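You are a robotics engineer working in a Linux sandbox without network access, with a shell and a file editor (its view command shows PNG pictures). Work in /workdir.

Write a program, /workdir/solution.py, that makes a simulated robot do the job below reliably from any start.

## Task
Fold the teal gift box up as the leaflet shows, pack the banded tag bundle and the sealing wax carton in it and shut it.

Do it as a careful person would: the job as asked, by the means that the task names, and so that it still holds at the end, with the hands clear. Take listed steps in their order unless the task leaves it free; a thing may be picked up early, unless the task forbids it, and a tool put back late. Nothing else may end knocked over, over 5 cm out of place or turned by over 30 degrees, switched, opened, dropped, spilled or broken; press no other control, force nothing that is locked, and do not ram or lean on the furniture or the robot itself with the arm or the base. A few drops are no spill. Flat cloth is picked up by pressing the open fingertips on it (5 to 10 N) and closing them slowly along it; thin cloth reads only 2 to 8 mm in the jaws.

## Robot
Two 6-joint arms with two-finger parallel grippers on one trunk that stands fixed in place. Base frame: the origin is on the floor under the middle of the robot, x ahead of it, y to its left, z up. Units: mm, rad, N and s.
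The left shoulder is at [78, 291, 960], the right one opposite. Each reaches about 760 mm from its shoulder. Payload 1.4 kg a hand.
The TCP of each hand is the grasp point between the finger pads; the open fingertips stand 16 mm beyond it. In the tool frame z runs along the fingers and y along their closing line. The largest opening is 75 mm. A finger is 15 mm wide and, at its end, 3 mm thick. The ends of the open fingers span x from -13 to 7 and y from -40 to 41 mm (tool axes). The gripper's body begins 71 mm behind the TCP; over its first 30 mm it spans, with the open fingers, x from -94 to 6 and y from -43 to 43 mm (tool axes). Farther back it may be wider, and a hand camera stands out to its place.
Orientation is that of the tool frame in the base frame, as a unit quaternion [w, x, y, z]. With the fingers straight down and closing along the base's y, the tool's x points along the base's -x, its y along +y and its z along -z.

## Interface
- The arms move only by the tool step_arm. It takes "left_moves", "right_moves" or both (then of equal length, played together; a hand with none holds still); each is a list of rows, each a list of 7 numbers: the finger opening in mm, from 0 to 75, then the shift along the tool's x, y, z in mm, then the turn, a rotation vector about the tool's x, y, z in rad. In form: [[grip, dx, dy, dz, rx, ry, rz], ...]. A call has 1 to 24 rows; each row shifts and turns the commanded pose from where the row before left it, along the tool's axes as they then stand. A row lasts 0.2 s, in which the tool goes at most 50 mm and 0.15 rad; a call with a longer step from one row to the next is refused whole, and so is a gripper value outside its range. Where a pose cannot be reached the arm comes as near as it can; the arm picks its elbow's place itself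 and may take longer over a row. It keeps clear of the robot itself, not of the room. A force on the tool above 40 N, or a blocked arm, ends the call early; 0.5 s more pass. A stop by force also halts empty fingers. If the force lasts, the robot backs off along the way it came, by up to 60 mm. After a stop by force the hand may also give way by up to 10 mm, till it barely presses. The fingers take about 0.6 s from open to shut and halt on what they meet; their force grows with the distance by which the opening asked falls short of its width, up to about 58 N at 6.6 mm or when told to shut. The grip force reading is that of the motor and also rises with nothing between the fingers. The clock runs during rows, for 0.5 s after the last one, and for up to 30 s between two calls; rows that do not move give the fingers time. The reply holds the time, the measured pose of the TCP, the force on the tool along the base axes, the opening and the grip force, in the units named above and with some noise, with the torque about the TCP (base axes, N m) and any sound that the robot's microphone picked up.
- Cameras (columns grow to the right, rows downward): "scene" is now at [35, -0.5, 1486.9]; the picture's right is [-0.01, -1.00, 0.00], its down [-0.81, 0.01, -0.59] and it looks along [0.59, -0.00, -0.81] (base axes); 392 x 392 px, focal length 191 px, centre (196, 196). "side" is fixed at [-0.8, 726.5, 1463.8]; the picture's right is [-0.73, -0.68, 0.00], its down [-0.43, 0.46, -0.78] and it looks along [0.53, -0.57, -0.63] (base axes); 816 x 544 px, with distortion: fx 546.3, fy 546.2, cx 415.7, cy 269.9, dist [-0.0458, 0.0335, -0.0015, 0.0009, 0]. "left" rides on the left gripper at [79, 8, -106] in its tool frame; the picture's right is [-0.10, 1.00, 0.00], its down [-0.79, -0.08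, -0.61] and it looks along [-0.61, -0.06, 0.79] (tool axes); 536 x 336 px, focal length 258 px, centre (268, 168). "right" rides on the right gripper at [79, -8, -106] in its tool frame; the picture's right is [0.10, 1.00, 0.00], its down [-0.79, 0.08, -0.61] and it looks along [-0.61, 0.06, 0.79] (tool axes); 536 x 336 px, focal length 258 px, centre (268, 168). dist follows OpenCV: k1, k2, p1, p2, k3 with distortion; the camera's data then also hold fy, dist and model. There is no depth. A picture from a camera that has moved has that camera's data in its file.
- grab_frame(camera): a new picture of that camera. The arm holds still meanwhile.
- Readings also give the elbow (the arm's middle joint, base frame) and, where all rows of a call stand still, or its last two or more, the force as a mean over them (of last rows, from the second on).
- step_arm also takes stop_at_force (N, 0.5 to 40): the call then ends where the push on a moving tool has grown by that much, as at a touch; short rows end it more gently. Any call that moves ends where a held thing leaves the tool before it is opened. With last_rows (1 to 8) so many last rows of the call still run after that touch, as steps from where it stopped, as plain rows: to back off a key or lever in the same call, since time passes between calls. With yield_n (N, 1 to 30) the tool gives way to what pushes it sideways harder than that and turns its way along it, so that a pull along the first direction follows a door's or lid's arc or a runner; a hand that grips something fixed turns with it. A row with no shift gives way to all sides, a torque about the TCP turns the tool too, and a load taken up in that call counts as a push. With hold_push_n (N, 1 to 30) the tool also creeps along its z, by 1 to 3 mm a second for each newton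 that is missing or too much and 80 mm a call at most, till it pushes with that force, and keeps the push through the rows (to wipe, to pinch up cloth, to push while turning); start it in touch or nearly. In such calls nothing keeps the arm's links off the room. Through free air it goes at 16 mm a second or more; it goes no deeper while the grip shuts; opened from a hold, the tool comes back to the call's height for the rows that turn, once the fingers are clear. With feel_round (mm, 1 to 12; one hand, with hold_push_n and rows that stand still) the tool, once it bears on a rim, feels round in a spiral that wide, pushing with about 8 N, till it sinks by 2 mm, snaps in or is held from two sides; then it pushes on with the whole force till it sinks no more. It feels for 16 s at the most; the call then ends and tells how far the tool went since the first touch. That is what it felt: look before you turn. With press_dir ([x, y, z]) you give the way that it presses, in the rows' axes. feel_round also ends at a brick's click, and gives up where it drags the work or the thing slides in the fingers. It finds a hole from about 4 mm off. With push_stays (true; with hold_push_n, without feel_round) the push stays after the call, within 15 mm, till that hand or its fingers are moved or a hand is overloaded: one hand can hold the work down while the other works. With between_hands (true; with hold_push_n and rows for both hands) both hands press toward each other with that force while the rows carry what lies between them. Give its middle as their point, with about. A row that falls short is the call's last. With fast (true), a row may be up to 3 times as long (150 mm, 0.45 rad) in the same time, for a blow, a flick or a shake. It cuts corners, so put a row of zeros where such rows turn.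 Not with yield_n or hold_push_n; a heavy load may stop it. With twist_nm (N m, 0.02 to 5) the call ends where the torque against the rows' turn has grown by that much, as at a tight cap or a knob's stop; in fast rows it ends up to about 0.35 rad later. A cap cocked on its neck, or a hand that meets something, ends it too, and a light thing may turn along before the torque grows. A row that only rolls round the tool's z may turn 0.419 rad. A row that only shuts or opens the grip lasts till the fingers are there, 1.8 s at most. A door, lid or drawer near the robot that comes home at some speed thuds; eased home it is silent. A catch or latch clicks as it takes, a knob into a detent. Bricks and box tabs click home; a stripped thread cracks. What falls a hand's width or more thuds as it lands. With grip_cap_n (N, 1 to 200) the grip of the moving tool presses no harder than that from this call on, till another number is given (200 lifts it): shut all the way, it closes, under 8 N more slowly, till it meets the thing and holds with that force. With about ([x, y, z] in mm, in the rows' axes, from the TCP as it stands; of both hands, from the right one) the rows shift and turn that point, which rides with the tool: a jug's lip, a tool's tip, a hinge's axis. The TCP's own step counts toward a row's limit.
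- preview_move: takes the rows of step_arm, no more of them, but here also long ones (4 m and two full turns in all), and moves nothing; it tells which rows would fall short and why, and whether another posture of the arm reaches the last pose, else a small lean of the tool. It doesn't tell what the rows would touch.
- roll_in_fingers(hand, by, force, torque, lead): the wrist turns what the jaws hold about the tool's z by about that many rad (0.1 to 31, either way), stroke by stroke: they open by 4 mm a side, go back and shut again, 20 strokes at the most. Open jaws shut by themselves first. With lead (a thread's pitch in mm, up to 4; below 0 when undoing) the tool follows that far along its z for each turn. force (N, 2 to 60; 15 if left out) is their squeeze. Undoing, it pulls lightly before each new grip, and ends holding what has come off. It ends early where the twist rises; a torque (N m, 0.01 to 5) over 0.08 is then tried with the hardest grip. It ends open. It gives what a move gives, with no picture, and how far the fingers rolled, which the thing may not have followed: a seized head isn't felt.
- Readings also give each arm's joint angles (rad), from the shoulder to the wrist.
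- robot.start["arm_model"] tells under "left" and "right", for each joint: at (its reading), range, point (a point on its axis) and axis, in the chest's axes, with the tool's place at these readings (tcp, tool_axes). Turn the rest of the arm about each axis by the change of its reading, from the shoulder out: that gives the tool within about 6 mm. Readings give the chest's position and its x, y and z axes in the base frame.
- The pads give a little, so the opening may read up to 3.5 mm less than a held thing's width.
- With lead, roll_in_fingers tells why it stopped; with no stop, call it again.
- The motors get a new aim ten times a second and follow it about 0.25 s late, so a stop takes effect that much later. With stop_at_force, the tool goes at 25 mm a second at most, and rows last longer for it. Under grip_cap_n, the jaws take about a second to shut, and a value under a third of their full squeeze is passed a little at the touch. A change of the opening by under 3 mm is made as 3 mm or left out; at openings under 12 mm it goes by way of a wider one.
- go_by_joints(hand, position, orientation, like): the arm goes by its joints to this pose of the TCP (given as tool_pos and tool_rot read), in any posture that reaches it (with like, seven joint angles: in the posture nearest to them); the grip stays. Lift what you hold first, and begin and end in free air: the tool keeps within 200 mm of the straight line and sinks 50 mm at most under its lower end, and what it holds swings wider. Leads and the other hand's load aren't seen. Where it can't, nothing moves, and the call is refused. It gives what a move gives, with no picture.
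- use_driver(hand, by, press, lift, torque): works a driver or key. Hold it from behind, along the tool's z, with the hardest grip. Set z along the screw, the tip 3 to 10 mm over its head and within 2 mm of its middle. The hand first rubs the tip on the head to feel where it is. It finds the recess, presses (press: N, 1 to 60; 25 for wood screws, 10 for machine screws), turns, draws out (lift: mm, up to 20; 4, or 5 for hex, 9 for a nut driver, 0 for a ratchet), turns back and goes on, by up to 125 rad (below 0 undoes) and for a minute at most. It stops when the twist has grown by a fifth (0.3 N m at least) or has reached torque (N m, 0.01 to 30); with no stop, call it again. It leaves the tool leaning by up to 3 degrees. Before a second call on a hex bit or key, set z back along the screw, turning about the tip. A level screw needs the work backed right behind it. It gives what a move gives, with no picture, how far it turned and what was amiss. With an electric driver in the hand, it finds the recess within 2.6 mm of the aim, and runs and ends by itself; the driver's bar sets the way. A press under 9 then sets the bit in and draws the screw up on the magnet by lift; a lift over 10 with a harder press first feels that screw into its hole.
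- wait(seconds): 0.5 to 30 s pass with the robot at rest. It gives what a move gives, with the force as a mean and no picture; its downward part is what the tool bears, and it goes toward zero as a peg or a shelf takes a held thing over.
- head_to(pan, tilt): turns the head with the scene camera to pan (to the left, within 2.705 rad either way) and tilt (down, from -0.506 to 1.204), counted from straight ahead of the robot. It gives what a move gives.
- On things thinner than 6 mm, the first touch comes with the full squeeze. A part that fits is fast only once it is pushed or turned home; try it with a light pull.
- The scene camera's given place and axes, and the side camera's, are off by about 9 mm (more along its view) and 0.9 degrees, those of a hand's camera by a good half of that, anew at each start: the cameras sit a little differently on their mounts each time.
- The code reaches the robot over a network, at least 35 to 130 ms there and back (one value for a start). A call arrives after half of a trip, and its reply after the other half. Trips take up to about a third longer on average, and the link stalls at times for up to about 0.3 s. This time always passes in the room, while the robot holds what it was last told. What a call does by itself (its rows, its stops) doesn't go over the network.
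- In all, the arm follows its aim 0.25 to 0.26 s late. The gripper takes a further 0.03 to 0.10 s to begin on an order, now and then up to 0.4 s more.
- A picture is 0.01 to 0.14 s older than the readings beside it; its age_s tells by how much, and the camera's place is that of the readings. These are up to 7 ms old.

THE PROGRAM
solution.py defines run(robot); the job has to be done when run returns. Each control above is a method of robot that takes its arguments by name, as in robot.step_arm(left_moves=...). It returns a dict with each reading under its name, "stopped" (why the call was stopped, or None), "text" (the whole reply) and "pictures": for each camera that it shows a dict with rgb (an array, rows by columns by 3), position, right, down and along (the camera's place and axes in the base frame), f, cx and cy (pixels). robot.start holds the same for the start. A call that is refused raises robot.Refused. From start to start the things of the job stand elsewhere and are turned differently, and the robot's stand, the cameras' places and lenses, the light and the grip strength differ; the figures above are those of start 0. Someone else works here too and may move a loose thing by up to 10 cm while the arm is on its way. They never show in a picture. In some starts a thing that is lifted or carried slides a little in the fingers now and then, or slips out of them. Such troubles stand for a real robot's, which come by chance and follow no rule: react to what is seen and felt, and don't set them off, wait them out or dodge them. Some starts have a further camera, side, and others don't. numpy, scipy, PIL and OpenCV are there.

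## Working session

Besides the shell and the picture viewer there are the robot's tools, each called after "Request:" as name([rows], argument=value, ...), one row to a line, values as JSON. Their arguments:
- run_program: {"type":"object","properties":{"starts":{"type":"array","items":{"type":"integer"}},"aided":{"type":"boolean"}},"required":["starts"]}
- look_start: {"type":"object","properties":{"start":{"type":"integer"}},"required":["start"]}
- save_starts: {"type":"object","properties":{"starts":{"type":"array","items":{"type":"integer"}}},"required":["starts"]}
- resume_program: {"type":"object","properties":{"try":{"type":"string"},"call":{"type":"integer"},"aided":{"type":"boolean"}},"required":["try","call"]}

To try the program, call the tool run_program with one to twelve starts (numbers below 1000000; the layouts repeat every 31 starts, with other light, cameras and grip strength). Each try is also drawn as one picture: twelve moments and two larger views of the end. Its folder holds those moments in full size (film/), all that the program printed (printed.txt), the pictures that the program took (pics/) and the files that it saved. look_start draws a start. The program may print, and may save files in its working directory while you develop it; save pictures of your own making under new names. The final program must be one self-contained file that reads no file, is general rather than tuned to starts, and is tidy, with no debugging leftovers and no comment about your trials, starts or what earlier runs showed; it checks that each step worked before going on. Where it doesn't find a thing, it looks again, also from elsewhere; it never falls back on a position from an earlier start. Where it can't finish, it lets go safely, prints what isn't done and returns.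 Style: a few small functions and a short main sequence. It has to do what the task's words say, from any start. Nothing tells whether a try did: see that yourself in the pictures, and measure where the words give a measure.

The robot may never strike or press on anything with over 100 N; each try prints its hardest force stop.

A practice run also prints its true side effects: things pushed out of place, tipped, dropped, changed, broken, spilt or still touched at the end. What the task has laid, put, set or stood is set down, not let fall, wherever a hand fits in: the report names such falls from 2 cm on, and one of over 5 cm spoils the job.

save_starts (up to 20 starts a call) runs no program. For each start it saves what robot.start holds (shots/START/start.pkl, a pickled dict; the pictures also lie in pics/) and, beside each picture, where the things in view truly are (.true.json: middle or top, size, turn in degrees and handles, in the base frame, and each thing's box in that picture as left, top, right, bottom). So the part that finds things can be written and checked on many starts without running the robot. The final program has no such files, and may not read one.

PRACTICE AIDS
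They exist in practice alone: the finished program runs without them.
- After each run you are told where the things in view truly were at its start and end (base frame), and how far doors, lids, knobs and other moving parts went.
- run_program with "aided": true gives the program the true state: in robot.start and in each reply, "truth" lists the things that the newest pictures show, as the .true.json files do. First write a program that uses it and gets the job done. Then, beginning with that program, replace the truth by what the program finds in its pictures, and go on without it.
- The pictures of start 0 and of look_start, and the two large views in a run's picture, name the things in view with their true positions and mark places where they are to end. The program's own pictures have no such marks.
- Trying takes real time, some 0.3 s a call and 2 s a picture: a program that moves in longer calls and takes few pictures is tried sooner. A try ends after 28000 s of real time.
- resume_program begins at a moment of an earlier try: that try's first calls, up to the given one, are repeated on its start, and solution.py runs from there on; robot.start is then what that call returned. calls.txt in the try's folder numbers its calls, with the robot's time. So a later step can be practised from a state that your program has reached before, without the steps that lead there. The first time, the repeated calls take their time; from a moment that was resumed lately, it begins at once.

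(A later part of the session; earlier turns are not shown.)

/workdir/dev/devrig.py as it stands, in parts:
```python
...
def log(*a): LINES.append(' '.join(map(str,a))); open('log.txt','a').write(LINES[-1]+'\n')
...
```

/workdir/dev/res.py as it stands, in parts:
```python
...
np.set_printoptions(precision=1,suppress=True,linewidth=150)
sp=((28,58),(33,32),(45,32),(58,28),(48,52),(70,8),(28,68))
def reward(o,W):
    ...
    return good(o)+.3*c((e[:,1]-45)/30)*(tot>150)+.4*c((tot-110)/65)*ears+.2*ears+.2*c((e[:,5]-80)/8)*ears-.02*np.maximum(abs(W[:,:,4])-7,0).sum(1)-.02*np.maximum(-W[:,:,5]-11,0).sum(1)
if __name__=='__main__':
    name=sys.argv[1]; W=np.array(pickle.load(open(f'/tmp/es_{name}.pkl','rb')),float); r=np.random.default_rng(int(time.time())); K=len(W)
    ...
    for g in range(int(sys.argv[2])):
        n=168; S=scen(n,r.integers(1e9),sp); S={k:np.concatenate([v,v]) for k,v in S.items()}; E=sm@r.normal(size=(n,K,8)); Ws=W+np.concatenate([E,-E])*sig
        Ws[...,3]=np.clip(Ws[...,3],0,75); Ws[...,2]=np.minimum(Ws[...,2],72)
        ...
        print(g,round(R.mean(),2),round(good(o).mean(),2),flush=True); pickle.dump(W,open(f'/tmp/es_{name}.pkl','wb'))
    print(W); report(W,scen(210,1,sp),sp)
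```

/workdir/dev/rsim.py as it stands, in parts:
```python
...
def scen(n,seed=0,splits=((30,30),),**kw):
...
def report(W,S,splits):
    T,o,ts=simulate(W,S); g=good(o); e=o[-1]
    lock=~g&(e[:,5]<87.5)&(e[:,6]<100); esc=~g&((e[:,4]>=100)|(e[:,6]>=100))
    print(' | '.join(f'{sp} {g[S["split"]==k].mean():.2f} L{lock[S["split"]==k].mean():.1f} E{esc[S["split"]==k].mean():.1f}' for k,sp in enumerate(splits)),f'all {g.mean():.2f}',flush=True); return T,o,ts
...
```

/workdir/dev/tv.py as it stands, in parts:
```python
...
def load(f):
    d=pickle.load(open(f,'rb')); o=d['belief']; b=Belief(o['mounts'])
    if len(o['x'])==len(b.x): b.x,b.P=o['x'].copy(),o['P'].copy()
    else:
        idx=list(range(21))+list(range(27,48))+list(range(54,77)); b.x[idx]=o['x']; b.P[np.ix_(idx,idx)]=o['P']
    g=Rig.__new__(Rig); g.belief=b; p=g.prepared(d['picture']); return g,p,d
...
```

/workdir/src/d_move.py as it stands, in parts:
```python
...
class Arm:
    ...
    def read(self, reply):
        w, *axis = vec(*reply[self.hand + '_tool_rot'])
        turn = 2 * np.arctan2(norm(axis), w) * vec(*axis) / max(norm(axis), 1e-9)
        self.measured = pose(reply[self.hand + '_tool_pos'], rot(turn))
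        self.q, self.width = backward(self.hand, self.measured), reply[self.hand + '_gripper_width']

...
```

```bash
cd /workdir; for s in 12 2 0 5 9 19 23 27 14 6; do echo "=== $s"; awk '/== raise_front/{p=1} /MARK raise_front/{print; p=0} p' runs/050_start$s/log.txt | grep -v "look\|  >" | cut -c1-150 | head -24; done
```

```text
=== 12
=== 2
=== 0
=== 5
== raise_front
249 465s   l above+down+hold e[-13 9 0] g0/45   
251 468s   r above+land e[-4 -2 -2] g75/0   
252 469s   r wedge e[-5 -8 -0] g75/0  h[-1 -0 -0] 
253 470s   r last e[-5 -11 -5] g75/0 F3.7 h[-2 1 -1] front=5
254 471s   r last e[-5 -12 -5] g75/0 F6.7 h[-1 -1 0] front=16 top=4
255 472s   r last e[-6 17 23] g75/0 F9.9 h[-1 -2 1] near=75 nfe=84 front=73 far=71 ffe=83
256 473s   r last e[-6 26 17] g75/0 F8.8 h[-1 -2 1] nfe=107 front=94 far=72 inner=67 ffe=107
257 474s   r last e[-6 16 14] g75/0 F8.2 h[-0 -2 1] nfe=113 ffe=109
258 475s   r last e[-6 8 12] g75/0 F7.7 h[-0 -2 0] near=74 nfe=121 front=97 top=7 ffe=117
259 476s   r last e[-6 8 12] g75/0 F7.0 h[-1 -1 0] 
260 477s   r last e[-6 8 12] g75/0 F6.4 h[-1 -1 0] near=71 nfe=118 inner=66
261 478s   r last e[-6 8 12] g75/0 F5.9 h[-1 -0 -0] 
262 481s   r last+free e[-6 -2 -8] g75/0  h[0 1 -0] nfe=75 front=55 top=5 ffe=75
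264 483s MARK raise_front 
=== 9
=== 19
=== 23
== raise_front
303 572s   l above+down+hold e[-3 -2 -5] g0/40   
305 574s   r above+land e[2 -3 -2] g75/0   
306 576s   r wedge e[1 -6 1] g75/0  h[-0 -3 -0] 
307 577s   r last e[1 -10 -5] g75/0 F3.7 h[0 -3 -0] front=2
308 578s   r last e[3 -5 -3] g75/0 F6.0 h[-1 1 0] top=9 front=16 box[515 53 -31]
309 579s   r last e[4 -4 2] g75/0 F8.3 h[-1 1 1] front=33 near=81
310 580s   r last e[7 30 32] g75/0 F10.5 h[-2 1 1] nfe=78 inner=79 top=11 front=56 near=75 ffe=78
311 581s   r last e[13 30 31] g75/0 F9.9 h[-2 1 0] nfe=71 inner=72 top=9 front=31 ffe=76
312 582s   r last e[10 22 19] g75/0 F9.3 h[-2 1 0] inner=77 front=27
313 583s   r last e[10 20 17] g75/0 F7.3 h[-1 2 0] front=25
314 584s   r last e[9 18 16] g75/0 F5.6 h[-2 2 -0] front=23
315 585s   r last e[9 18 15] g75/0 F5.1 h[-1 3 0] 
316 588s   r last+free e[2 -1 -2] g75/0  h[-1 4 -0] inner=57 top=6 front=14
318 589s MARK raise_front 
=== 27
=== 14
=== 6
== raise_front
292 547s   l above+down+hold e[-5 4 -3] g0/41   
294 550s   r above+land e[4 2 -0] g74/0   
295 551s   r wedge e[8 -8 0] g75/2  h[-1 1 -0] bundle[407 -108 764 147] carton[347 -189 764 140]
296 552s   r last e[8 -11 -7] g75/2 F3.7 h[-1 1 -0] 
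297 553s   r last e[8 -12 -7] g75/2 F6.8 h[-2 1 0] front=11 top=6 inner=79 box[325 182 -12]
298 554s   r last e[18 39 33] g75/0 F10.5 h[-3 -0 -0] front=-0 top=4
299 555s   r last e[18 33 28] g75/0 F9.4 h[-3 1 -0] inner=75
300 556s   r last e[16 26 17] g75/0 F8.9 h[-3 1 -0] 
301 557s   r last e[14 21 7] g75/0 F8.3 h[-3 1 -0] 
302 558s   r last e[11 15 4] g75/0 F5.8 h[-2 1 -0] 
303 559s   r last e[11 15 4] g75/0 F5.1 h[-2 2 -0] 
304 562s   r last+free e[3 0 -1] g75/0  h[-1 3 -0] top=2 inner=61
309 569s   l above+down+hold e[-5 5 -3] g0/41   
311 572s   r above+land e[1 -0 1] g74/0   inner=75
312 574s   r wedge e[7 -9 0] g75/0  h[-1 0 -0] top=4 bundle[409 -102 764 144] carton[345 -179 764 137]
313 574s   r last e[7 -11 -6] g75/1 F3.7 h[-2 1 0] 
314 575s   r last e[7 -9 -4] g75/1 F6.8 h[-2 1 0] top=9 inner=103
315 576s   r last e[16 35 32] g75/0 F9.8 h[-3 -0 -0] top=4 inner=76
316 577s   r last e[17 31 28] g75/0 F8.7 h[-4 -0 -0] 
317 578s   r last e[15 24 15] g75/0 F8.1 h[-2 0 0] 
318 579s   r last e[13 19 7] g75/0 F7.5 h[-2 1 0] 
319 580s   r last e[11 16 5] g75/0 F5.2 h[-2 1 0] 
320 581s   r last e[11 16 5] g75/0 F5.1 h[-2 1 0] 
```

```bash
cd /workdir; for s in 12 2 0 5 9 19 23 27 14 6; do echo "=== $s"; awk '/== fold top/{p=1} /MARK fold/{if(p)print; p=0} p' runs/050_start$s/log.txt | grep "fold+\|MARK\|SHIFT\|top=\|inner=" | cut -c1-120 | head -12; done
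```

```text
=== 12
37 54s   l fold+free e[-1 0 -0] g75/0   top=13 box[425 184 8]
45 64s   l grip e[1 1 -6] g69/15   inner=2
46 70s   l fold+free e[-1 1 -1] g75/0   top=22 box[423 191 8]
55 85s   l fold+free e[-1 2 0] g75/0   top=41 inner=4
59 98s   l fold+more+free e[-2 4 -4] g75/0   top=52 box[423 203 8]
63 110s   l fold+more+free e[-1 5 -6] g75/0   top=70
64 110s MARK fold 
=== 2
43 62s   l fold+free e[1 2 1] g75/0   top=2 inner=14 box[396 117 20]
53 81s   l fold+free e[2 2 1] g75/0   inner=28 box[392 124 19]
56 88s   l grip e[-3 17 -3] g24/10   top=16 inner=66
58 95s   l fold+free e[2 2 1] g75/0   top=31 inner=32 box[390 129 19]
59 95s MARK fold 
=== 0
42 58s   l fold+free e[1 3 1] g75/0   top=14 inner=3
51 73s   l fold+free e[-0 4 -0] g75/0   top=25 box[489 206 -12]
54 79s   l grip e[1 6 -3] g42/6   top=46 inner=14
55 85s   l fold+free e[3 3 2] g75/0   top=51 inner=7
59 96s   l fold+more+free e[0 4 -2] g75/0   top=71
60 96s MARK fold 
=== 5
42 62s   l fold+free e[2 2 -0] g75/0   top=2 inner=12 box[466 218 35]
52 82s   l fold+free e[2 1 0] g74/0   inner=22 box[456 230 33]
66 104s   l fold+free e[1 1 1] g75/0   top=5 inner=41
70 117s   l fold+more+free e[2 1 1] g75/0   inner=76
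71 117s MARK fold 
=== 9
43 61s   l fold+free e[3 2 2] g75/0   
53 78s   l fold+free e[2 2 2] g75/0   
63 95s   l fold+free e[3 2 1] g75/0   inner=13 top=3 box[396 124 22]
73 112s   l fold+free e[2 2 1] g75/0   inner=30 top=5 box[392 135 22]
76 118s   l grip e[-2 15 -2] g29/4   inner=63 top=16
78 124s   l fold+free e[2 2 1] g75/0   inner=32 top=34
79 124s MARK fold 
=== 19
31 40s SHIFT [482 164 39] -> [452 364 39] 
39 54s SHIFT [462 320 41] -> [452 364 39] 
50 77s   l fold+free e[-0 2 0] g75/0   top=5 inner=9 box[451 355 40]
59 93s   l fold+free e[-1 2 -0] g75/0   inner=25
62 99s   l grip e[-2 12 -5] g31/4   top=20 inner=56
63 105s   l fold+free e[-1 4 -0] g75/0   top=36 inner=28
64 105s MARK fold 
=== 23
31 38s SHIFT [529 97 19] -> [529 297 19] 
39 53s SHIFT [513 264 6] -> [529 297 19] 
55 80s   l fold+free e[-1 5 1] g75/0   inner=12 top=6
64 96s   l fold+free e[-3 4 -2] g75/0   inner=35 top=8
68 107s   l fold+more+free e[-2 5 -3] g75/0   inner=72
69 107s MARK fold 
=== 27
30 36s SHIFT [519 120 33] -> [489 320 33] 
38 50s SHIFT [481 268 22] -> [489 320 33] 
54 77s   l fold+free e[0 2 -1] g75/0   top=12 inner=2 box[484 318 21]
63 93s   l fold+free e[-0 2 0] g75/0   top=22 box[482 324 20]
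66 98s   l grip e[1 -8 -4] g46/15   inner=8
67 104s   l fold+free e[0 2 1] g75/0   inner=30 box[479 332 19]
71 116s   l fold+more+free e[0 2 -2] g75/0   top=44 inner=34
72 116s MARK fold 
=== 14
31 40s SHIFT [492 113 6] -> [432 273 6] 
39 54s SHIFT [423 231 -3] -> [432 273 6] 
50 76s   l fold+free e[2 1 1] g74/0   inner=12 top=6
54 87s   l fold+free e[2 1 3] g75/0   inner=32 top=8 box[440 263 -7]
58 98s   l fold+more+free e[1 1 -1] g75/0   inner=58 box[442 280 -7]
59 98s MARK fold 
=== 6
42 58s   l fold+free e[-1 2 -1] g75/0   top=3 inner=18 box[330 219 -9]
50 68s   l grip e[-0 -1 -3] g70/12   inner=19
51 74s   l fold+free e[1 1 -0] g75/0   inner=41
55 85s   l fold+more+free e[-0 1 -0] g75/0   top=5 inner=75
56 85s MARK fold 
```

```bash
cd /workdir; sleep 330; tail -n 22 /tmp/es_a.log; tail -n 22 /tmp/es_b.log
```

```text
66 1.84 0.85
67 1.85 0.86
68 1.84 0.85
69 1.85 0.85
[[-37.1  23.8  66.   75.    0.    0.   32.    0. ]
 [-25.1  25.8  66.   75.    0.    0.   32.    0.5]
 [-17.   31.7  66.   75.    3.9   1.9  32.    0.5]
 [ -7.8  34.   67.9  75.    6.1   2.   32.    0.5]
 [ -8.3  33.5  67.4  52.7   5.6   1.5  32.    0.6]
 [ -0.6  26.1  53.8  43.5   4.8  -1.9  32.    0.6]
 [-11.9  20.6  47.5  45.8   2.8  -6.4  32.    0.6]
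 [-14.1  17.5  35.2  39.8   3.7 -10.2  32.    0.6]
 [-16.5  18.2  31.6  37.9   2.3  -9.2  32.    0.4]
 [ -7.6  19.4  23.1  35.1   2.7  -8.3  32.    0.6]
 [ -3.6  22.2  10.9  29.    5.8  -8.2  32.    0.6]
 [ -1.9  22.1   9.3  21.7   5.6  -5.4  32.    0.6]
 [ -1.4  19.9  16.7   5.    4.9  -3.4  32.    0.8]
 [ -1.4  21.2  15.1   0.    3.1  -2.6  58.    0.6]
 [ -1.4  21.3   9.3   0.    0.7  -2.   58.    0.4]
 [ -1.4  20.8  -7.3   0.    0.6  -1.8  58.    0.6]
 [ -1.4  20.8  -2.2   0.    0.9  -2.1  58.    0.4]]
(28, 58) 0.83 L0.1 E0.0 | (33, 32) 0.93 L0.0 E0.0 | (45, 32) 1.00 L0.0 E0.0 | (58, 28) 0.97 L0.0 E0.0 | (48, 52) 0.97 L0.0 E0.0 | (70, 8) 1.00 L0.0 E0.0 | (28, 68) 0.73 L0.1 E0.0 all 0.92
66 1.78 0.79
67 1.79 0.8
68 1.83 0.82
69 1.85 0.85
[[-38.5  25.3  68.   75.    0.    0.   32.    0. ]
 [-26.5  27.3  68.   75.    0.    0.   32.    0.5]
 [-20.2  32.2  68.   75.    2.9   1.7  32.    0.5]
 [-12.   35.2  68.   75.    5.1   2.5  32.    0.5]
 [-12.1  34.5  68.   52.3   5.    1.5  32.    0.6]
 [ -6.5  27.7  55.8  43.7   4.7  -2.2  32.    0.6]
 [-13.5  21.6  48.7  45.3   3.6  -6.4  32.    0.6]
 [-15.7  19.6  35.2  37.6   4.7  -9.9  32.    0.6]
 [-18.5  19.   28.1  38.    2.3  -9.2  32.    0.4]
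 [ -7.7  18.1  19.2  36.4   1.9  -7.9  32.    0.6]
 [ -4.7  21.2  10.6  29.4   5.2  -7.4  32.    0.6]
 [ -2.8  22.5   9.8  21.9   5.5  -5.   32.    0.6]
 [ -1.4  20.5  14.6   5.    5.1  -4.2  32.    0.8]
 [ -1.4  20.2  12.9   0.    2.9  -3.3  58.    0.6]
 [ -1.4  20.8   9.1   0.    1.6  -2.2  58.    0.4]
 [ -1.4  21.   -8.1   0.    2.7  -1.8  58.    0.6]
 [ -1.4  20.3  -2.7   0.    2.5  -2.6  58.    0.4]]
(28, 58) 0.87 L0.0 E0.0 | (33, 32) 0.97 L0.0 E0.0 | (45, 32) 0.97 L0.0 E0.0 | (58, 28) 0.97 L0.0 E0.0 | (48, 52) 0.97 L0.0 E0.0 | (70, 8) 0.93 L0.0 E0.0 | (28, 68) 0.80 L0.0 E0.0 all 0.92
```

```bash
cd /workdir; python3 - <<'E'
import re
s=open('dev/res.py').read()
s=s.replace("sp=((28,58),(33,32),(45,32),(58,28),(48,52),(70,8),(28,68))","sp=((19,74),(74,19),(45,45),(58,32),(32,60),(26,66),(70,8))")
s=s.replace("n=168; S=scen(n,r.integers(1e9),sp);","n=168; S=wide(n,r.integers(1e9));")
s=s.replace("if __name__","def wide(n,seed):\n    S=scen(n,seed,sp); r=np.random.default_rng(seed+1); S['f0']=r.uniform(38,54,n); S['e0']=r.uniform(68,86,n); S['mu']=r.uniform(.32,.5,n); S['dx']*=1.2; S['dz']*=1.2; S['s0']=r.uniform(77.5,81,n); return S\nif __name__")
s=s.replace("report(W,scen(210,1,sp),sp)","report(W,wide(280,1),sp)")
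open('dev/res.py','w').write(s)
E
cp /tmp/es_a.pkl /tmp/es_a0.pkl; cp /tmp/es_b.pkl /tmp/es_b0.pkl
nohup python3 dev/res.py a 110 > /tmp/es_a.log 2>&1 &
nohup python3 dev/res.py b 110 > /tmp/es_b.log 2>&1 &
cat src/i_pack.py src/j_shut.py; cat dev/ed.py
```

```text
# ---------------------------------------------------------------- packing

BOARD, THICK = 6, 16


class Item:
    """A thing to pack, known by the white paper on its top. `paper` is that paper's length and width; a band runs down the sides."""

    def __init__(self, name, width, paper, banded):
        self.name, self.width, self.paper, self.banded = name, width, vec(*paper), banded
        self.place = None

    def pattern(self, rim, floor, side):
        """Points just inside the paper's outline, and just outside each of its edges. `side` tells which flank is in view."""
        inner, outers = [], []
        for axis, sign in product((0, 1), (-1, 1)):
            z = floor + (0 if self.banded and (axis, sign) == (1, side) else THICK)
            for points, beyond in ((inner, -rim), (outers, rim)):
                edge = np.outer(np.linspace(-.8, .8, 7), self.paper / 2)
                edge[:, axis] = sign * (self.paper[axis] / 2 + beyond)
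                points.append(raised(edge, z))
        return np.vstack(inner + [raised([(0, 0)] * 4, floor + THICK)]), outers

    def locate(self, rig, picture, middle, reach, floor=BOARD):
        """The best place near `middle` in a picture, with its contrast."""
        r, _, b = cv2.split(cv2.GaussianBlur(picture['rgb'].astype(np.float32), (0, 0), .6))
        pale = np.where(np.isnan(picture['teal']), .75, np.where(picture['teal'] > .08, .55, np.clip(b / (r + 3), .5, 1)))
        eye = rig.belief.camera(picture)[:3, 3]
        for rim, steps in ((6, (4, 4, 10)), (5 if picture['name'] == 'scene' else 2.5, (1, 1, 2))):
            towards = apply(inv(flat_pose(*middle)), eye)
            side = np.sign(towards[1]) * (rim < 5 and abs(towards[1]) > 24)
            contrast, middle = best_place(rig, picture, pale, *self.pattern(rim, floor, side), *around(middle, reach, steps))
            reach = (7, 7, 12)
        return contrast, middle


def find_items(rig, items, packed):
    """Looks for the items in a scene picture, trying the palest spots but those in the box where something is packed."""
    for pan, tilt in ((None, None), (-.3, .9), (0, 1.)):
        rig.park(*HANDS)
        if pan is not None:
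            rig.take(rig.robot.head_to(pan=pan, tilt=tilt))
        picture = rig.picture('scene')
        if spot_items(rig, picture, items, packed):
            return
    raise Trouble(' or '.join(f'the {item.name}' for item in items) + ' cannot be found')


def spot_items(rig, picture, items, packed):
    cells = np.stack(np.meshgrid(np.arange(220, 880, 4), np.arange(-480, 250, 4), TABLE + BOARD + THICK), -1)[:, :, 0]
    r, _, b = (seen_at(rig, picture, image, cells, 0) for image in cv2.split(picture['rgb'].astype(np.float32)))
    pale = np.where(seen_at(rig, picture, picture['teal'], cells) < .08, np.clip(b / (r + 3), .5, 1), .6)
    blobs = gaussian_filter(pale, 3) - gaussian_filter(pale, 8)
    peaks = (blobs == maximum_filter(blobs, 9)) & (blobs > .015) & (rig.table.inside(cells) > 0)
    for spot in packed:
        peaks &= norm((cells - apply(rig.belief.box(), spot))[..., :2], axis=-1) > 40
    spots = cells[peaks][np.argsort(-blobs[peaks])[:10]]
    for item in items:
        found = [item.locate(rig, picture, (x, y, 0), (28 if item.paper[0] > 50 else 12,) * 2 + (90,)) for x, y, _ in spots]
        contrast, item.place = max(found, key=lambda one: one[0], default=(0, None))
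        if contrast < .08:
            return False
        spots = spots[norm(spots[:, :2] - item.place[:2], axis=1) > 50]
    return True


SLOTS = [(37, 4, 90), (-37, 4, 90), (0, 38, 0), (0, -30, 0)]     # pairs of places side by side in the box


def grasp(item, flip, skew, tilt, pitch, width):
    """The aim that takes an item across its width, in the frame of the floor under its middle."""
    height = 7.5 * abs(sin(pitch)) + width / 2 * abs(sin(tilt))
    return Aim((0, 0, height), hand_axes(90 + 180 * flip + skew, tilt, 90 + skew, pitch), width)


def pick_aims(rig, item, **hold):
    aim = grasp(item, width=75 if hold['skew'] else item.width + 24, **hold).seen_from(inv(rig.belief.box()) @ flat_pose(*item.place, TABLE + BOARD))
    shut = aim.but(opening=item.width, grip=0)
    return dict(above=[aim.shifted(0, 0, 66)], down=[aim.shifted(0, 0, 26), *still(aim.but(pace=10), 2)], grip=[shut],
                lift=[shut.shifted(0, 0, 12).but(pace=8), shut.shifted(0, 0, 76).but(pace=25)], free=[aim, aim, aim.shifted(0, 0, 62)])


def put_aims(item, slot, turn, **hold):
    u, v, heading = SLOTS[slot]
    aim = grasp(item, width=item.width, **{**hold, 'flip': 0, 'skew': 0}).seen_from(flat_pose(u, v, heading + turn, 2 * HALF))
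    held, loose = aim.but(grip=0), aim.but(opening=item.width + 13)
    return dict(above=[held.shifted(0, 0, 76)], down=[held.shifted(0, 0, 14).but(pace=18), *still(held.shifted(0, 0, -3).but(pace=5), 2)],
                free=[loose, loose, loose.shifted(0, 0, 20).but(pace=12), loose.shifted(0, 0, 75)])


def put_move(rig, item, slots, tilts=(0,), pitches=range(-40, 41, 10)):
    return Move(rig, RIGHT, lambda **option: put_aims(item, **option), ('base',), slot=(slots, 0), turn=((0, 180), 0), tilt=(tilts, 0), pitch=(pitches, 0))


def plan_transfer(rig, item, slots):
    """The moves that pick an item up and put it down with one and the same grip, and their lower score."""
    tilts, pitches = (0, -6, 6), range(-40, 41, 10)
    pick = Move(rig, RIGHT, lambda **hold: pick_aims(rig, item, **hold), flip=FLIPS, skew=((0, -15, 15, -28, 28), .002), tilt=(tilts, .004), pitch=(pitches, .0005))
    put = put_move(rig, item, slots, tilts, pitches)
    picks, puts = (move.scores(rig.belief.place[None]).reshape(-1, len(tilts) * len(pitches)) for move in (pick, put))
    both = np.minimum(picks.max(0), puts.max(0)) + .2 * (picks.max(0) + puts.max(0))
    grip = both.argmax()
    for move, scores in ((pick, picks), (put, puts)):
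        move.settle_on(scores[:, grip].argmax() * len(both) + grip)
    return pick, put, picks[:, grip].max(), puts[:, grip].max()


def draw_nearer(rig, item):
    """Hooks a fingertip behind an item that is out of reach and draws it toward the arm, its nearer end first."""
    frame, to_box = flat_pose(*item.place, TABLE + BOARD), inv(rig.belief.box())
    out = np.r_[item.place[:2] - SHOULDER[RIGHT][:2], 0]
    out /= norm(out)
    along, across = out @ frame[:3, :2]
    off = -20 * np.sign(along) * abs(across)
    edge = apply(frame, (off, 0, 9)) + out * min((47 + abs(off)) / (abs(along) + 1e-6), item.width / 2 / (abs(across) + 1e-6))
    heading = np.degrees(np.arctan2(out[1], out[0]))

    def build(lean, roll):
        aim = Aim(edge + out * (8 + (7 + 7 * cos(roll)) * sin(lean) / cos(lean)), hand_axes(heading + 90 + roll, lean, heading), 0, pace=10)
        end = aim.shifted(*-75 * out)
        stages = dict(above=[aim.eased(*(0, 0, 60) - 40 * out)], down=[aim.eased(0, 0, 22), aim], draw=[end],
                      free=[end.eased(0, 0, 25), end.eased(0, 0, 65)])
        return {stage: [one.seen_from(to_box) for one in aims] for stage, aims in stages.items()}
    move = Move(rig, RIGHT, build, lean=(range(20, 61, 5), .0005), roll=((-90, -60, 0, 60, 90), 0))
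    move.choose()
    move.come()
    move.do('above', 'down', 'draw', 'free')


def holds(rig, item):
    return -7 < rig.arms[RIGHT].width - item.width < 6


def pick_up(rig, item, pick):
    """Looks closely at the item and takes it; tells whether it is in the hand."""
    pick.come()
    pick.do('above', grip_cap_n=200)
    contrast, place = item.locate(rig, rig.picture(RIGHT), item.place, (24, 24, 30))
    if contrast < .1:
        return False
    item.place = place
    pick.rebuild()
    pick.do('above', 'down')
    pick.do('grip', grip_cap_n=11)
    if holds(rig, item) and pick.do('lift') and holds(rig, item):
        return True
    rig.go({RIGHT: [aim.but(pace=15) for aim in pick.aims['grip']]})
    pick.let_go()
    return False


def put_down(rig, item, put):
    """Carries the item into the box and sets it down; tells whether it is seen lying there."""
    put.rebuild()
    rig.travel(RIGHT, put.aims['above'][0], 78, gently=True)
    if not holds(rig, item):
        return False
    rig.belief.unsettle(3, 1.5)
    if not rig.look(RIGHT):
        rig.belief.unsettle(40, 12)
        rig.look('scene')
    put.do('above', 'down')
    put.let_go()
    sight(rig, RIGHT)
    u, v, heading = SLOTS[put.option['slot']]
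    middle = (*apply(rig.belief.box(), (u, v, 0))[:2], heading + rig.belief.place[2])
    return any(item.locate(rig, rig.picture(camera), middle, (24, 24, 30), 2 * HALF)[0] > .08 for camera in (RIGHT, 'scene'))


def pack(rig, wishes):
    items, packed = [Item('sealing wax carton', 42, (88, 35), False), Item('banded tag bundle', 48, (36, 48), True)], []
    make_room(rig, [put_move(rig, items[0], (slot,), pitches=(-20, 0, 20)) for slot in (0, 1)], wishes, .03)
    for _ in range(10):
        find_items(rig, items, packed)
        item = min(items, key=lambda one: norm(one.place[:2] - SHOULDER[RIGHT][:2]))
        spot = apply(inv(rig.belief.box()), (*item.place[:2], TABLE))
        if abs(spot).max() > 68:
            slots = [max(range(len(SLOTS)), key=lambda slot: norm(SLOTS[slot][:2] - packed[0][:2]))] if packed else range(len(SLOTS))
            pick, put, picking, putting = plan_transfer(rig, item, slots)
            if picking < -.04:
                draw_nearer(rig, item)
                continue
            if putting < 0 and make_room(rig, [put_move(rig, item, slots, (put.option['tilt'],), (put.option['pitch'],))], wishes):
                continue
            if not (pick_up(rig, item, pick) and put_down(rig, item, put)):
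                continue
            spot = vec(*SLOTS[put.option['slot']][:2], 0)
        items.remove(item)
        packed.append(spot)
        if not items:
            return
    raise Trouble(' and '.join(f'the {item.name}' for item in items) + ' could not be put in')


# ---------------------------------------------------------------- the lid

def lid_frames(rig, back, lid, **others):
    return panel_frames({**rig.belief.angles(), 'back': back, 'lid': lid, **others})


def slope(rig):
    """How far the lid is from lying flat on the box."""
    return 180 - rig.belief.angles()['back'] - rig.belief.angles()['lid']


def crease_move(rig):
    """The jaws take the flap and swing the lid up while the back wall is held down."""
    def build(pitch, flip):
        at, angles = across((0, 0), 90, 0, pitch, flip), rig.belief.angles()

        def on_flap(lid, width, radius=14, grip=None):
            _, v, z = apply(lid_frames(rig, 0, lid)['flap'], (0, 300.6 + radius, 0))
            return at(v, z, min(lid + angles['flap'] - 90, 25), width, pace=30, grip=grip)
        rest = angles['lid']
        swing = [on_flap(lid, 3, grip=0) for lid in (15, 30, 45, 65) if lid > rest + 5]
        return dict(above=[on_flap(rest, 36, 75)], down=[on_flap(rest, 36)], grip=[on_flap(rest, 3, grip=0)], swing=swing + still(swing[-1], 11),
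                    free=[on_flap(50, 3, grip=0), on_flap(32, 3, grip=0), on_flap(32, 40), on_flap(32, 40), on_flap(30, 40, 75)])
    return Move(rig, LEFT, build, ('flap', 'lid'), {'swing': {'lid': 65}, 'free': {'lid': 28}},
                press_move(rig, RIGHT, [(0, 116), (-30, 116), (30, 116)], 9, {'lid': 65}), pitch=PITCHES, flip=FLIPS)


def crease_lid(rig):
    for _ in range(3):
        move = crease_move(rig)
        move.begin()
        move.do('above', 'down', grip_cap_n=200)
        move.do('grip', grip_cap_n=25)
        if 0 < rig.arms[LEFT].width + 3.5 < 12:
            move.do('swing', 'free') or move.let_go()
        else:
            rig.go({LEFT: move.aims['down'] * 2 + move.aims['above']})
        move.holder.let_go()
        expect_all(rig, {'back': 2, 'lid': 22}, 9)
        sight(rig, LEFT, 5, 2.5)
        if rig.belief.angles()['lid'] > 15:
            return
    raise Trouble("the lid's crease does not stay folded")


def on_lid(rig, axes, back, lid, reach, force=0, pace=15):
    """A shut fingertip on the lid's outer face, `reach` beyond its crease."""
    aim, _ = touching(lid_frames(rig, back, lid), 'lid', (0, 137.6 + reach), axes, drop=np.clip((65 - back - lid) * .6, 0, 22))
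    return aim.but(push=force * vec(0, -sin(back + lid), cos(back + lid)), pace=pace)


def sweep_move(rig):
    """A finger slips under the lid and pushes it over near its crease, so that the back wall rises first."""
    def build(pitch, flip):
        def at(back, lid, reach, tilt, force, pace=15):
            return on_lid(rig, hand_axes(90 + 180 * flip, tilt, -90, pitch * (1 - 2 * flip)), back, lid, reach, force, pace)
        back, lid = rig.belief.angles()['back'], rig.belief.angles()['lid']
        steps = [(12, 35, 130, 48, 0, 25), (28, 40, 110, 48, 1, 25), (42, 30, 50, 48, 2, 25), (55, 30, 16, 48, 3), (72, 32, 14, 48, 4), (90, 32, 14, 48, 5)]
        swing = [at(*step) for step in steps if step[0] > min(back + 5, 80)]
        first = at(back, lid, 140 if back < 20 else 25, 48, 0, 25)
        return dict(above=[first.eased(0, 40, 25)], near=[first.eased(0, 25, 0), first], swing=swing + still(swing[-1], 5),
                    enter=[at(90, 45, 28, 42, 4, 8), at(90, 56, 34, 35, 4.5, 6)], hold=[at(88, 60, 34, 28, 0, 6).but(push=(0, -.5, -5.5))],
                    down=[at(88, lid, 34, 28, 0, 6).but(push=(0, -1, -force)) for lid, force in ((72, 7), (80, 8), (83, 9), (90, 9))])
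    folds = {'swing': {'back': 90, 'lid': 32}, **dict.fromkeys(('enter', 'hold'), {'back': 90, 'lid': 56}), 'down': {'back': 90, 'lid': 90}}
    return Move(rig, LEFT, build, ('back', 'lid', 'flap'), folds, backstop(rig), pitch=(range(-45, 46, 15), .002), flip=FLIPS)


def backstop(rig):
    """Two open fingertips stand against the front wall."""
    def build(flip, lean, toward):
        aim, _ = touching(panel_frames(rig.belief.angles()), 'front', (0, -117), hand_axes(180 * flip, lean, 90 + toward), 66)
        return dict(above=[aim.eased(0, -16, 50)], down=[aim.eased(0, -14, 0)], hold=[aim.shifted(0, -1, 0).but(pace=8)],
                    free=[aim.eased(0, -22, 4), aim.eased(0, -50, 70)])
    return Move(rig, RIGHT, build, FRONT, flip=FLIPS, lean=((45, 52), 0), toward=((0, -15, 15, -30, 30), .003))


def tuck_move(rig, start=None):
    """A shut fingertip bends the flap in and guides it down behind the front wall; then it presses the lid home."""
    def build(flip, pitch, toward):
        axes, rest, high = hand_axes(90 + 180 * flip, 52, 90 + toward, pitch), rig.belief.angles()['flap'], start or np.clip(slope(rig), 20, 45)

        def at(rise, flap):
            aim, back = touching(lid_frames(rig, 89, 91 - rise, flap=flap), 'flap', (0, 326.6), axes)
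            hinge = vec(0, 86.6, 52.4) - aim.place
            return aim.but(push=hinge / norm(hinge) * 3 * max(flap - rest, 0) / 26, pace=8), back
        first, back = at(high, rest)
        down = [at(20, 105)[0], at(12, 101)[0]]
        home = Aim((0, -50, 58), axes, 0, push=(0, 0, -8), pace=8)
        bend = [at(high - i, flap)[0] for i, flap in enumerate((85, 97, 106), 1)]
        return dict(above=[first.eased(*45 * back)], push=[first.eased(*10 * back), first, *bend[:-1]], bent=bend[-1:],
                    down=down + [down[1].eased(0, -10, 2)], over=[down[1].eased(0, -25, 40)], home=[home.eased(0, 0, 30), *landing(home), *still(home, 4)],
                    free=[home.eased(), home.eased(0, -60, 75)])
    folds = {stage: {'back': 89, 'lid': lid} for stage, lid in (('above', 58), ('push', 60), ('bent', 60), ('down', 80), ('over', 85), ('home', 90), ('free', 90))}
    return Move(rig, RIGHT, build, ('lid', 'flap'), folds, flip=FLIPS, pitch=((0, -15, 15), .002), toward=((0, -15, 15, -30, 30), .002))


def lower_lid(rig):
    """Swings the lid over till it stands a little open under the left finger; gives that move."""
    sweep = sweep_move(rig)
    sweep.begin()
    sweep.do('above', 'near', 'swing', 'enter', 'hold', brace=.7)
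    sweep.holder.let_go()
    rig.belief.expect('back', 88, 4)
    rig.belief.expect('lid', 57, 10)
    return sweep


def tuck_in(rig, sweep):
    tuck = tuck_move(rig)
    tuck.choose()
    tuck.come()
    for _ in range(5):
        tuck.rebuild()
        tuck.do('above')
        rig.belief.unsettle(4, 2)
        if not (rig.look(RIGHT) or rig.look('scene')) or 22 < slope(rig) < 40:
            break
        hold = sweep.aims['hold'][-1]
        sweep.aims['hold'] = still(hold.but(push=hold.push - (0, 0, np.clip(.09 * (slope(rig) - 31), -1.5, 1.5))), 3)
        sweep.do('hold')
        rig.belief.expect('lid', rig.belief.angles()['lid'] + .5 * (slope(rig) - 31), 8)
    tuck.rebuild()
    tuck.holder, sweep.landed = sweep, rig.off_aim(LEFT, sweep.aims['hold'][-1])
    tuck.do('above', 'push', brace=.5)
    more = tuck.insist('bent', 3, .5)
    down = [aim.but(push=aim.push + more * aim.push.any()) for aim in tuck.aims['down']]
    rig.go({LEFT: sweep.aims['down'][:3], RIGHT: down})
    sweep.aims['hold'] = sweep.aims['down'][3:]
    tuck.do('over', 'home', brace=.01)
    last = sweep.aims['hold'][-1]
    rig.go({LEFT: [last.eased(), last.eased(0, 50, 85)], RIGHT: tuck.aims['free']})


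def shut(rig):
    crease_lid(rig)
    for _ in range(4):
        make_room(rig, [sweep_move(rig), tuck_move(rig, 32)], enough=.02)
        tuck_in(rig, lower_lid(rig))
        rig.take(rig.robot.wait(seconds=2))
        expect_all(rig, {'near wing': 92, 'far wing': 92, 'flap': 90}, 4)
        rig.belief.expect('back', 85, 7)
        rig.belief.expect('lid', 78, 15)
        sight(rig, RIGHT, 5, 2.5)
        if slope(rig) < 8:
            return
        rig.belief.expect('flap', 68, 8)
        sight(rig, RIGHT)
    raise Trouble('the lid does not stay shut')
def edit(p,*pairs):
    p='/workdir/src/'+p; s=open(p).read()
    for a,b in pairs:
        if isinstance(a,tuple):
            i=s.index(a[0]); j=s.index(a[1],i) if a[1] else len(s); s=s[:i]+b+s[j:]
        else:
            assert s.count(a)==1,(a,s.count(a)); s=s.replace(a,b)
    open(p,'w').write(s)
```

```bash
cd /workdir; for s in 12 2 0 5 9 19 23 27 14 6; do echo "=== $s $(tail -n 30 runs/050_start$s/log.txt | grep -a 'TROUBLE\|Timeout' | tail -n 1 | cut -c1-90)"; grep -a -A1 "^   !" runs/050_start$s/log.txt | grep -v "^--" | cut -c1-140 | head -8; done
```

```text
=== 12 275 508s TROUBLE the far front ear does not stay folded in 
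   !155 stopped: stopped in row 24 (left hand): the arm was blocked (hand on something outside); 
155 272s   l fold+more+free e[-5 -2 -73] g22/1   top=64 far=100 box[393 206 6]
   !204 stopped: stopped in row 12 (left hand): the held thing left the tool; the commanded pose 
204 364s   l fold+free e[-17 -7 -81] g20/2   near=111 nfe=-4 box[366 298 -29]
=== 2 171 342s TROUBLE the far front ear does not stay folded in 
=== 0 314 557s TROUBLE the far front ear does not stay folded in 
   !123 stopped: stopped in row 4 (left hand): the force on the tool passed its limit at 40 N (th
123 202s   l fold+more+free e[5 2 -69] g60/1   near=52 box[519 306 -22]
=== 5 379 698s TROUBLE the inner wall does not stay down 
   !144 stopped: stopped in row 13 (left hand): the force on the tool passed its limit at 40 N (t
144 252s   l fold+free e[4 -5 -75] g40/0   far=32 box[451 230 33]
=== 9 197 370s TROUBLE the far front ear does not stay folded in 
   !135 stopped: stopped in row 4 (left hand): the force on the tool passed its limit at 40 N (th
135 239s   l fold+more+free e[3 5 -69] g54/0   near=43 box[392 134 19]
=== 19 255 482s TROUBLE the far front ear does not stay folded in 
   !144 stopped: stopped in row 17 (left hand): the force on the tool passed its limit at 40 N (t
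144 271s   l fold+more+free e[1 0 -72] g26/1   far=104 box[372 313 3]
=== 23 406 767s TROUBLE the left arm cannot get through 
   !122 stopped: stopped in row 6 (left hand): the held thing left the tool; the commanded pose i
122 200s   l fold+free e[-2 1 -74] g21/3   near=81
   !322 right hand out of reac: row 1 (row 1: the arm is stretched; short by 3.0 mm and 0.035 rad)
323 602s look r 34/134 BAD d[0 0 0] E[2 -18 -1] W inner:61/57 top:12/6 front:40/14 | box[508 68 -32]
   !404 left hand out of reach: row 5 (row 5: joint 6 at its end (1 is at the shoulder); short by 11.0 mm and 0.
   UNREACHABLE left -0.13 [0.10 0.84 1.22 1.54 1.27 -2.19]
   !405 left hand out of reach: row 1 (row 1: joint 6 at its end (1 is at the shoulder); short by 29.0 mm and 0.
   UNREACHABLE left -0.13 [0.10 0.84 1.22 1.54 1.27 -2.19]
=== 27 264 474s TROUBLE the far front ear does not stay folded in 
   !114 stopped: stopped in row 7 (left hand): the held thing left the tool; the commanded pose i
114 187s   l fold+free e[0 4 -76] g20/3   near=89
=== 14 295 564s TROUBLE the far crease does not stay folded 
   !132 stopped: stopped in row 24 (left hand): the arm was blocked (hand on something outside); 
132 224s   l fold+more+free e[-3 -0 -73] g22/1   far=105 box[442 286 -8]
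=== 6 353 626s TROUBLE the front wall does not come up 
   !148 stopped: stopped in row 1 (left hand): the force on the tool passed its limit at 40 N (th
148 249s   l fold+free e[-4 0 -66] g39/1   box[421 259 -27]
   !152 stopped: stopped in row 4 (left hand): the force on the tool passed its limit at 40 N (th
152 257s   l grip e[-5 -5 -0] g56/0   box[425 257 -26]
```

```bash
cd /workdir; python3 - <<'E'
import pickle,glob,numpy as np
seen=set()
for s in (12,2,0,5,9,19,23,27,14,6):
    L=pickle.load(open(f'runs/050_start{s}/log.pkl','rb'))
    for i,(n,name,kw,r,a) in enumerate(L):
        if r.get('stopped'):
            k=r['stopped'][28:50]
            prev=[x for x in L[:i] if x[1]=='step_arm'][-1]
            print(s,n,len(kw.get('left_moves',[])),r['stopped'][:22],k,'F before',prev[3]['left_wrist_force'],'after',r['left_wrist_force'])
            if k[8:16] not in seen: print('    ',r['stopped']); seen.add(k[8:16])
E
```

```text
12 155 24 stopped in row 24 (lef ): the arm was blocked F before [-2.0, -1.0, 19.1] after [0.6, 0.0, 0.9]
     stopped in row 24 (left hand): the arm was blocked (hand on something outside); the commanded pose is now the measured one
12 204 23 stopped in row 12 (lef ): the held thing left F before [2.6, -1.0, 22.1] after [1.0, 0.0, 0.0]
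     stopped in row 12 (left hand): the held thing left the tool; the commanded pose is now the measured one
0 123 23 stopped in row 4 (left : the force on the too F before [1.7, 1.7, 16.5] after [1.6, 0.0, 0.5]
     stopped in row 4 (left hand): the force on the tool passed its limit at 40 N (the readings are from after the stop); the commanded pose is now the measured one
5 144 23 stopped in row 13 (lef ): the force on the to F before [1.3, -0.5, 21.7] after [0.8, 0.3, 2.0]
     stopped in row 13 (left hand): the force on the tool passed its limit at 40 N (the readings are from after the stop); the commanded pose is now the measured one
9 135 23 stopped in row 4 (left : the force on the too F before [-0.7, -0.6, 17.6] after [-0.1, -0.5, 0.8]
19 144 24 stopped in row 17 (lef ): the force on the to F before [-3.4, 0.7, 19.2] after [0.2, -0.2, 2.1]
23 122 19 stopped in row 6 (left : the held thing left  F before [-0.4, -0.3, 18.1] after [0.7, 0.4, 0.2]
     stopped in row 6 (left hand): the held thing left the tool; the commanded pose is now the measured one
27 114 18 stopped in row 7 (left : the held thing left  F before [-1.3, -0.6, 20.8] after [0.8, 0.7, 0.4]
14 132 24 stopped in row 24 (lef ): the arm was blocked F before [-2.7, -0.4, 18.2] after [0.3, 0.4, 0.5]
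6 148 23 stopped in row 1 (left : the force on the too F before [0.0, 0.2, 20.9] after [0.9, 0.4, 3.1]
6 152 6 stopped in row 4 (left : the force on the too F before [1.0, 1.4, 23.7] after [0.6, 1.2, 3.1]
```

```bash
cd /workdir; for s in 12 2 0 5 9 19 23 27 14 6; do echo "=== $s"; grep -a "ear_move\|squeeze\|e=[0-9]*" runs/050_start$s/log.txt | awk '/ear_move/{o=$0; gsub(/ +> ear_move /,"",o)} /squeeze/{x=$0; sub(/.*squeeze /,"",x); print o " :: " x}' | sed 's/ c0[.0-9]* pair/ p/; s/box\[.*//' | cut -c1-120; done
```

```text
=== 12
r fl1 ya0 le12 pi-30 s0.03 p0.05 :: e[17 -0 13] g40/0   far=103 ffe=-2
r fl1 ya0 le12 pi-30 s0.01 p0.03 :: e[17 1 14] g40/0   top=62 far=103
r fl1 ya0 le12 pi-30 s0.04 p0.06 :: e[16 0 13] g40/0   far=105
r fl1 ya0 le12 pi-30 s0.04 p0.06 :: e[16 -0 13] g40/0   far=104
=== 2
r fl1 ya0 le12 pi-30 s0.04 p0.06 :: e[11 -2 11] g40/0   top=28 far=112
r fl1 ya-22 le0 pi-30 s0.04 p0.06 :: e[11 -4 4] g46/0   top=27 far=111 
r fl1 ya0 le0 pi-30 s0.07 p0.08 :: e[11 -4 4] g36/0   far=103 
r fl1 ya0 le0 pi-15 s0.10 p0.10 :: e[12 -7 3] g36/0   far=116
=== 0
r fl1 ya0 le12 pi-30 s0.03 p0.05 :: e[13 -5 8] g42/0   top=63 ffe=-2 far=106 
r fl1 ya-22 le0 pi-30 s0.04 p0.06 :: e[14 -2 7] g43/0   top=60 far=110 
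r fl1 ya0 le0 pi-15 s0.10 p0.10 :: e[15 -5 2] g40/0   far=104
r fl1 ya0 le0 pi-30 s0.07 p0.08 :: e[14 -4 4] g37/0   far=103 
=== 5
r fl1 ya0 le12 pi-30 s0.04 p0.05 :: e[-2 -6 -1] g41/0   far=70 ffe=130
l fl1 ya0 le12 pi0 s0.10 p0.09 :: e[-9 -2 -4] g29/0   fbe=158 far=80
r fl1 ya0 le0 pi-30 s0.08 p0.09 :: e[-16 -12 -6] g37/0   near=105 nfe=2 top=3 
r fl1 ya0 le0 pi-15 s0.10 p0.09 :: e[-0 -5 2] g38/1   near=83 nfe=132
l fl1 ya-22 le0 pi0 s0.11 p0.10 :: e[-7 -1 1] g35/0   nbe=167 near=72
=== 9
r fl1 ya-22 le0 pi-30 s0.05 p0.06 :: e[12 -3 8] g44/0   top=31 far=112 
r fl1 ya0 le0 pi-30 s0.08 p0.09 :: e[12 -4 5] g37/0   far=103 
r fl1 ya0 le0 pi-15 s0.10 p0.11 :: e[14 -4 3] g37/0   far=114
r fl1 ya0 le0 pi-15 s0.10 p0.11 :: e[12 -5 5] g37/0   far=115
=== 19
r fl1 ya-22 le0 pi-30 s0.03 p0.05 :: e[10 -4 9] g47/0   top=33 far=106
r fl1 ya0 le0 pi-30 s0.06 p0.08 :: e[12 -2 7] g40/0   far=103
r fl1 ya0 le0 pi0 s0.13 p0.13 :: e[8 -9 4] g43/0   far=111 
r fl1 ya0 le0 pi0 s0.13 p0.13 :: e[7 -9 5] g43/0   ffe=-2 far=117
=== 23
r fl1 ya0 le0 pi-30 s0.06 p0.07 :: e[16 -4 5] g36/0   ffe=6 far=102 
r fl1 ya-22 le0 pi-15 s0.07 p0.08 :: e[1 2 2] g41/1   inner=68 ffe=136
l fl0 ya0 le12 pi0 s0.10 p0.09 :: e[-2 0 0] g27/0   fbe=159
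r fl0 ya22 le0 pi0 s0.10 p0.10 :: e[-11 -26 2] g45/0   nfe=19 front=-4 near=105 
r fl0 ya0 le0 pi0 s0.12 p0.12 :: e[1 -1 3] g35/0   nfe=131 near=87
l fl0 ya0 le12 pi0 s0.11 p0.08 :: e[-3 3 -0] g18/0   nbe=161 near=79
=== 27
r fl1 ya-22 le0 pi-30 s0.04 p0.06 :: e[12 -4 7] g44/0   top=38 inner=32 far=109
r fl1 ya0 le0 pi-30 s0.07 p0.08 :: e[14 -3 5] g36/0   far=104
r fl1 ya0 le0 pi-30 s0.07 p0.08 :: e[14 -2 6] g37/0   far=104
r fl1 ya0 le0 pi-30 s0.07 p0.08 :: e[15 -3 4] g36/0   far=103
=== 14
=== 6
r fl1 ya0 le12 pi-30 s0.03 p0.05 :: e[13 -5 6] g40/0   far=112 top=2
r fl1 ya-22 le0 pi-30 s0.04 p0.06 :: e[-0 -2 0] g46/0   far=81 ffe=134
l fl1 ya0 le12 pi0 s0.10 p0.09 :: e[-1 5 -2] g26/0   fbe=159
r fl0 ya22 le0 pi0 s0.09 p0.10 :: e[2 -3 -1] g46/0   nfe=127
l fl1 ya0 le0 pi0 s0.13 p0.11 :: e[-0 1 -2] g21/0   nbe=161
```

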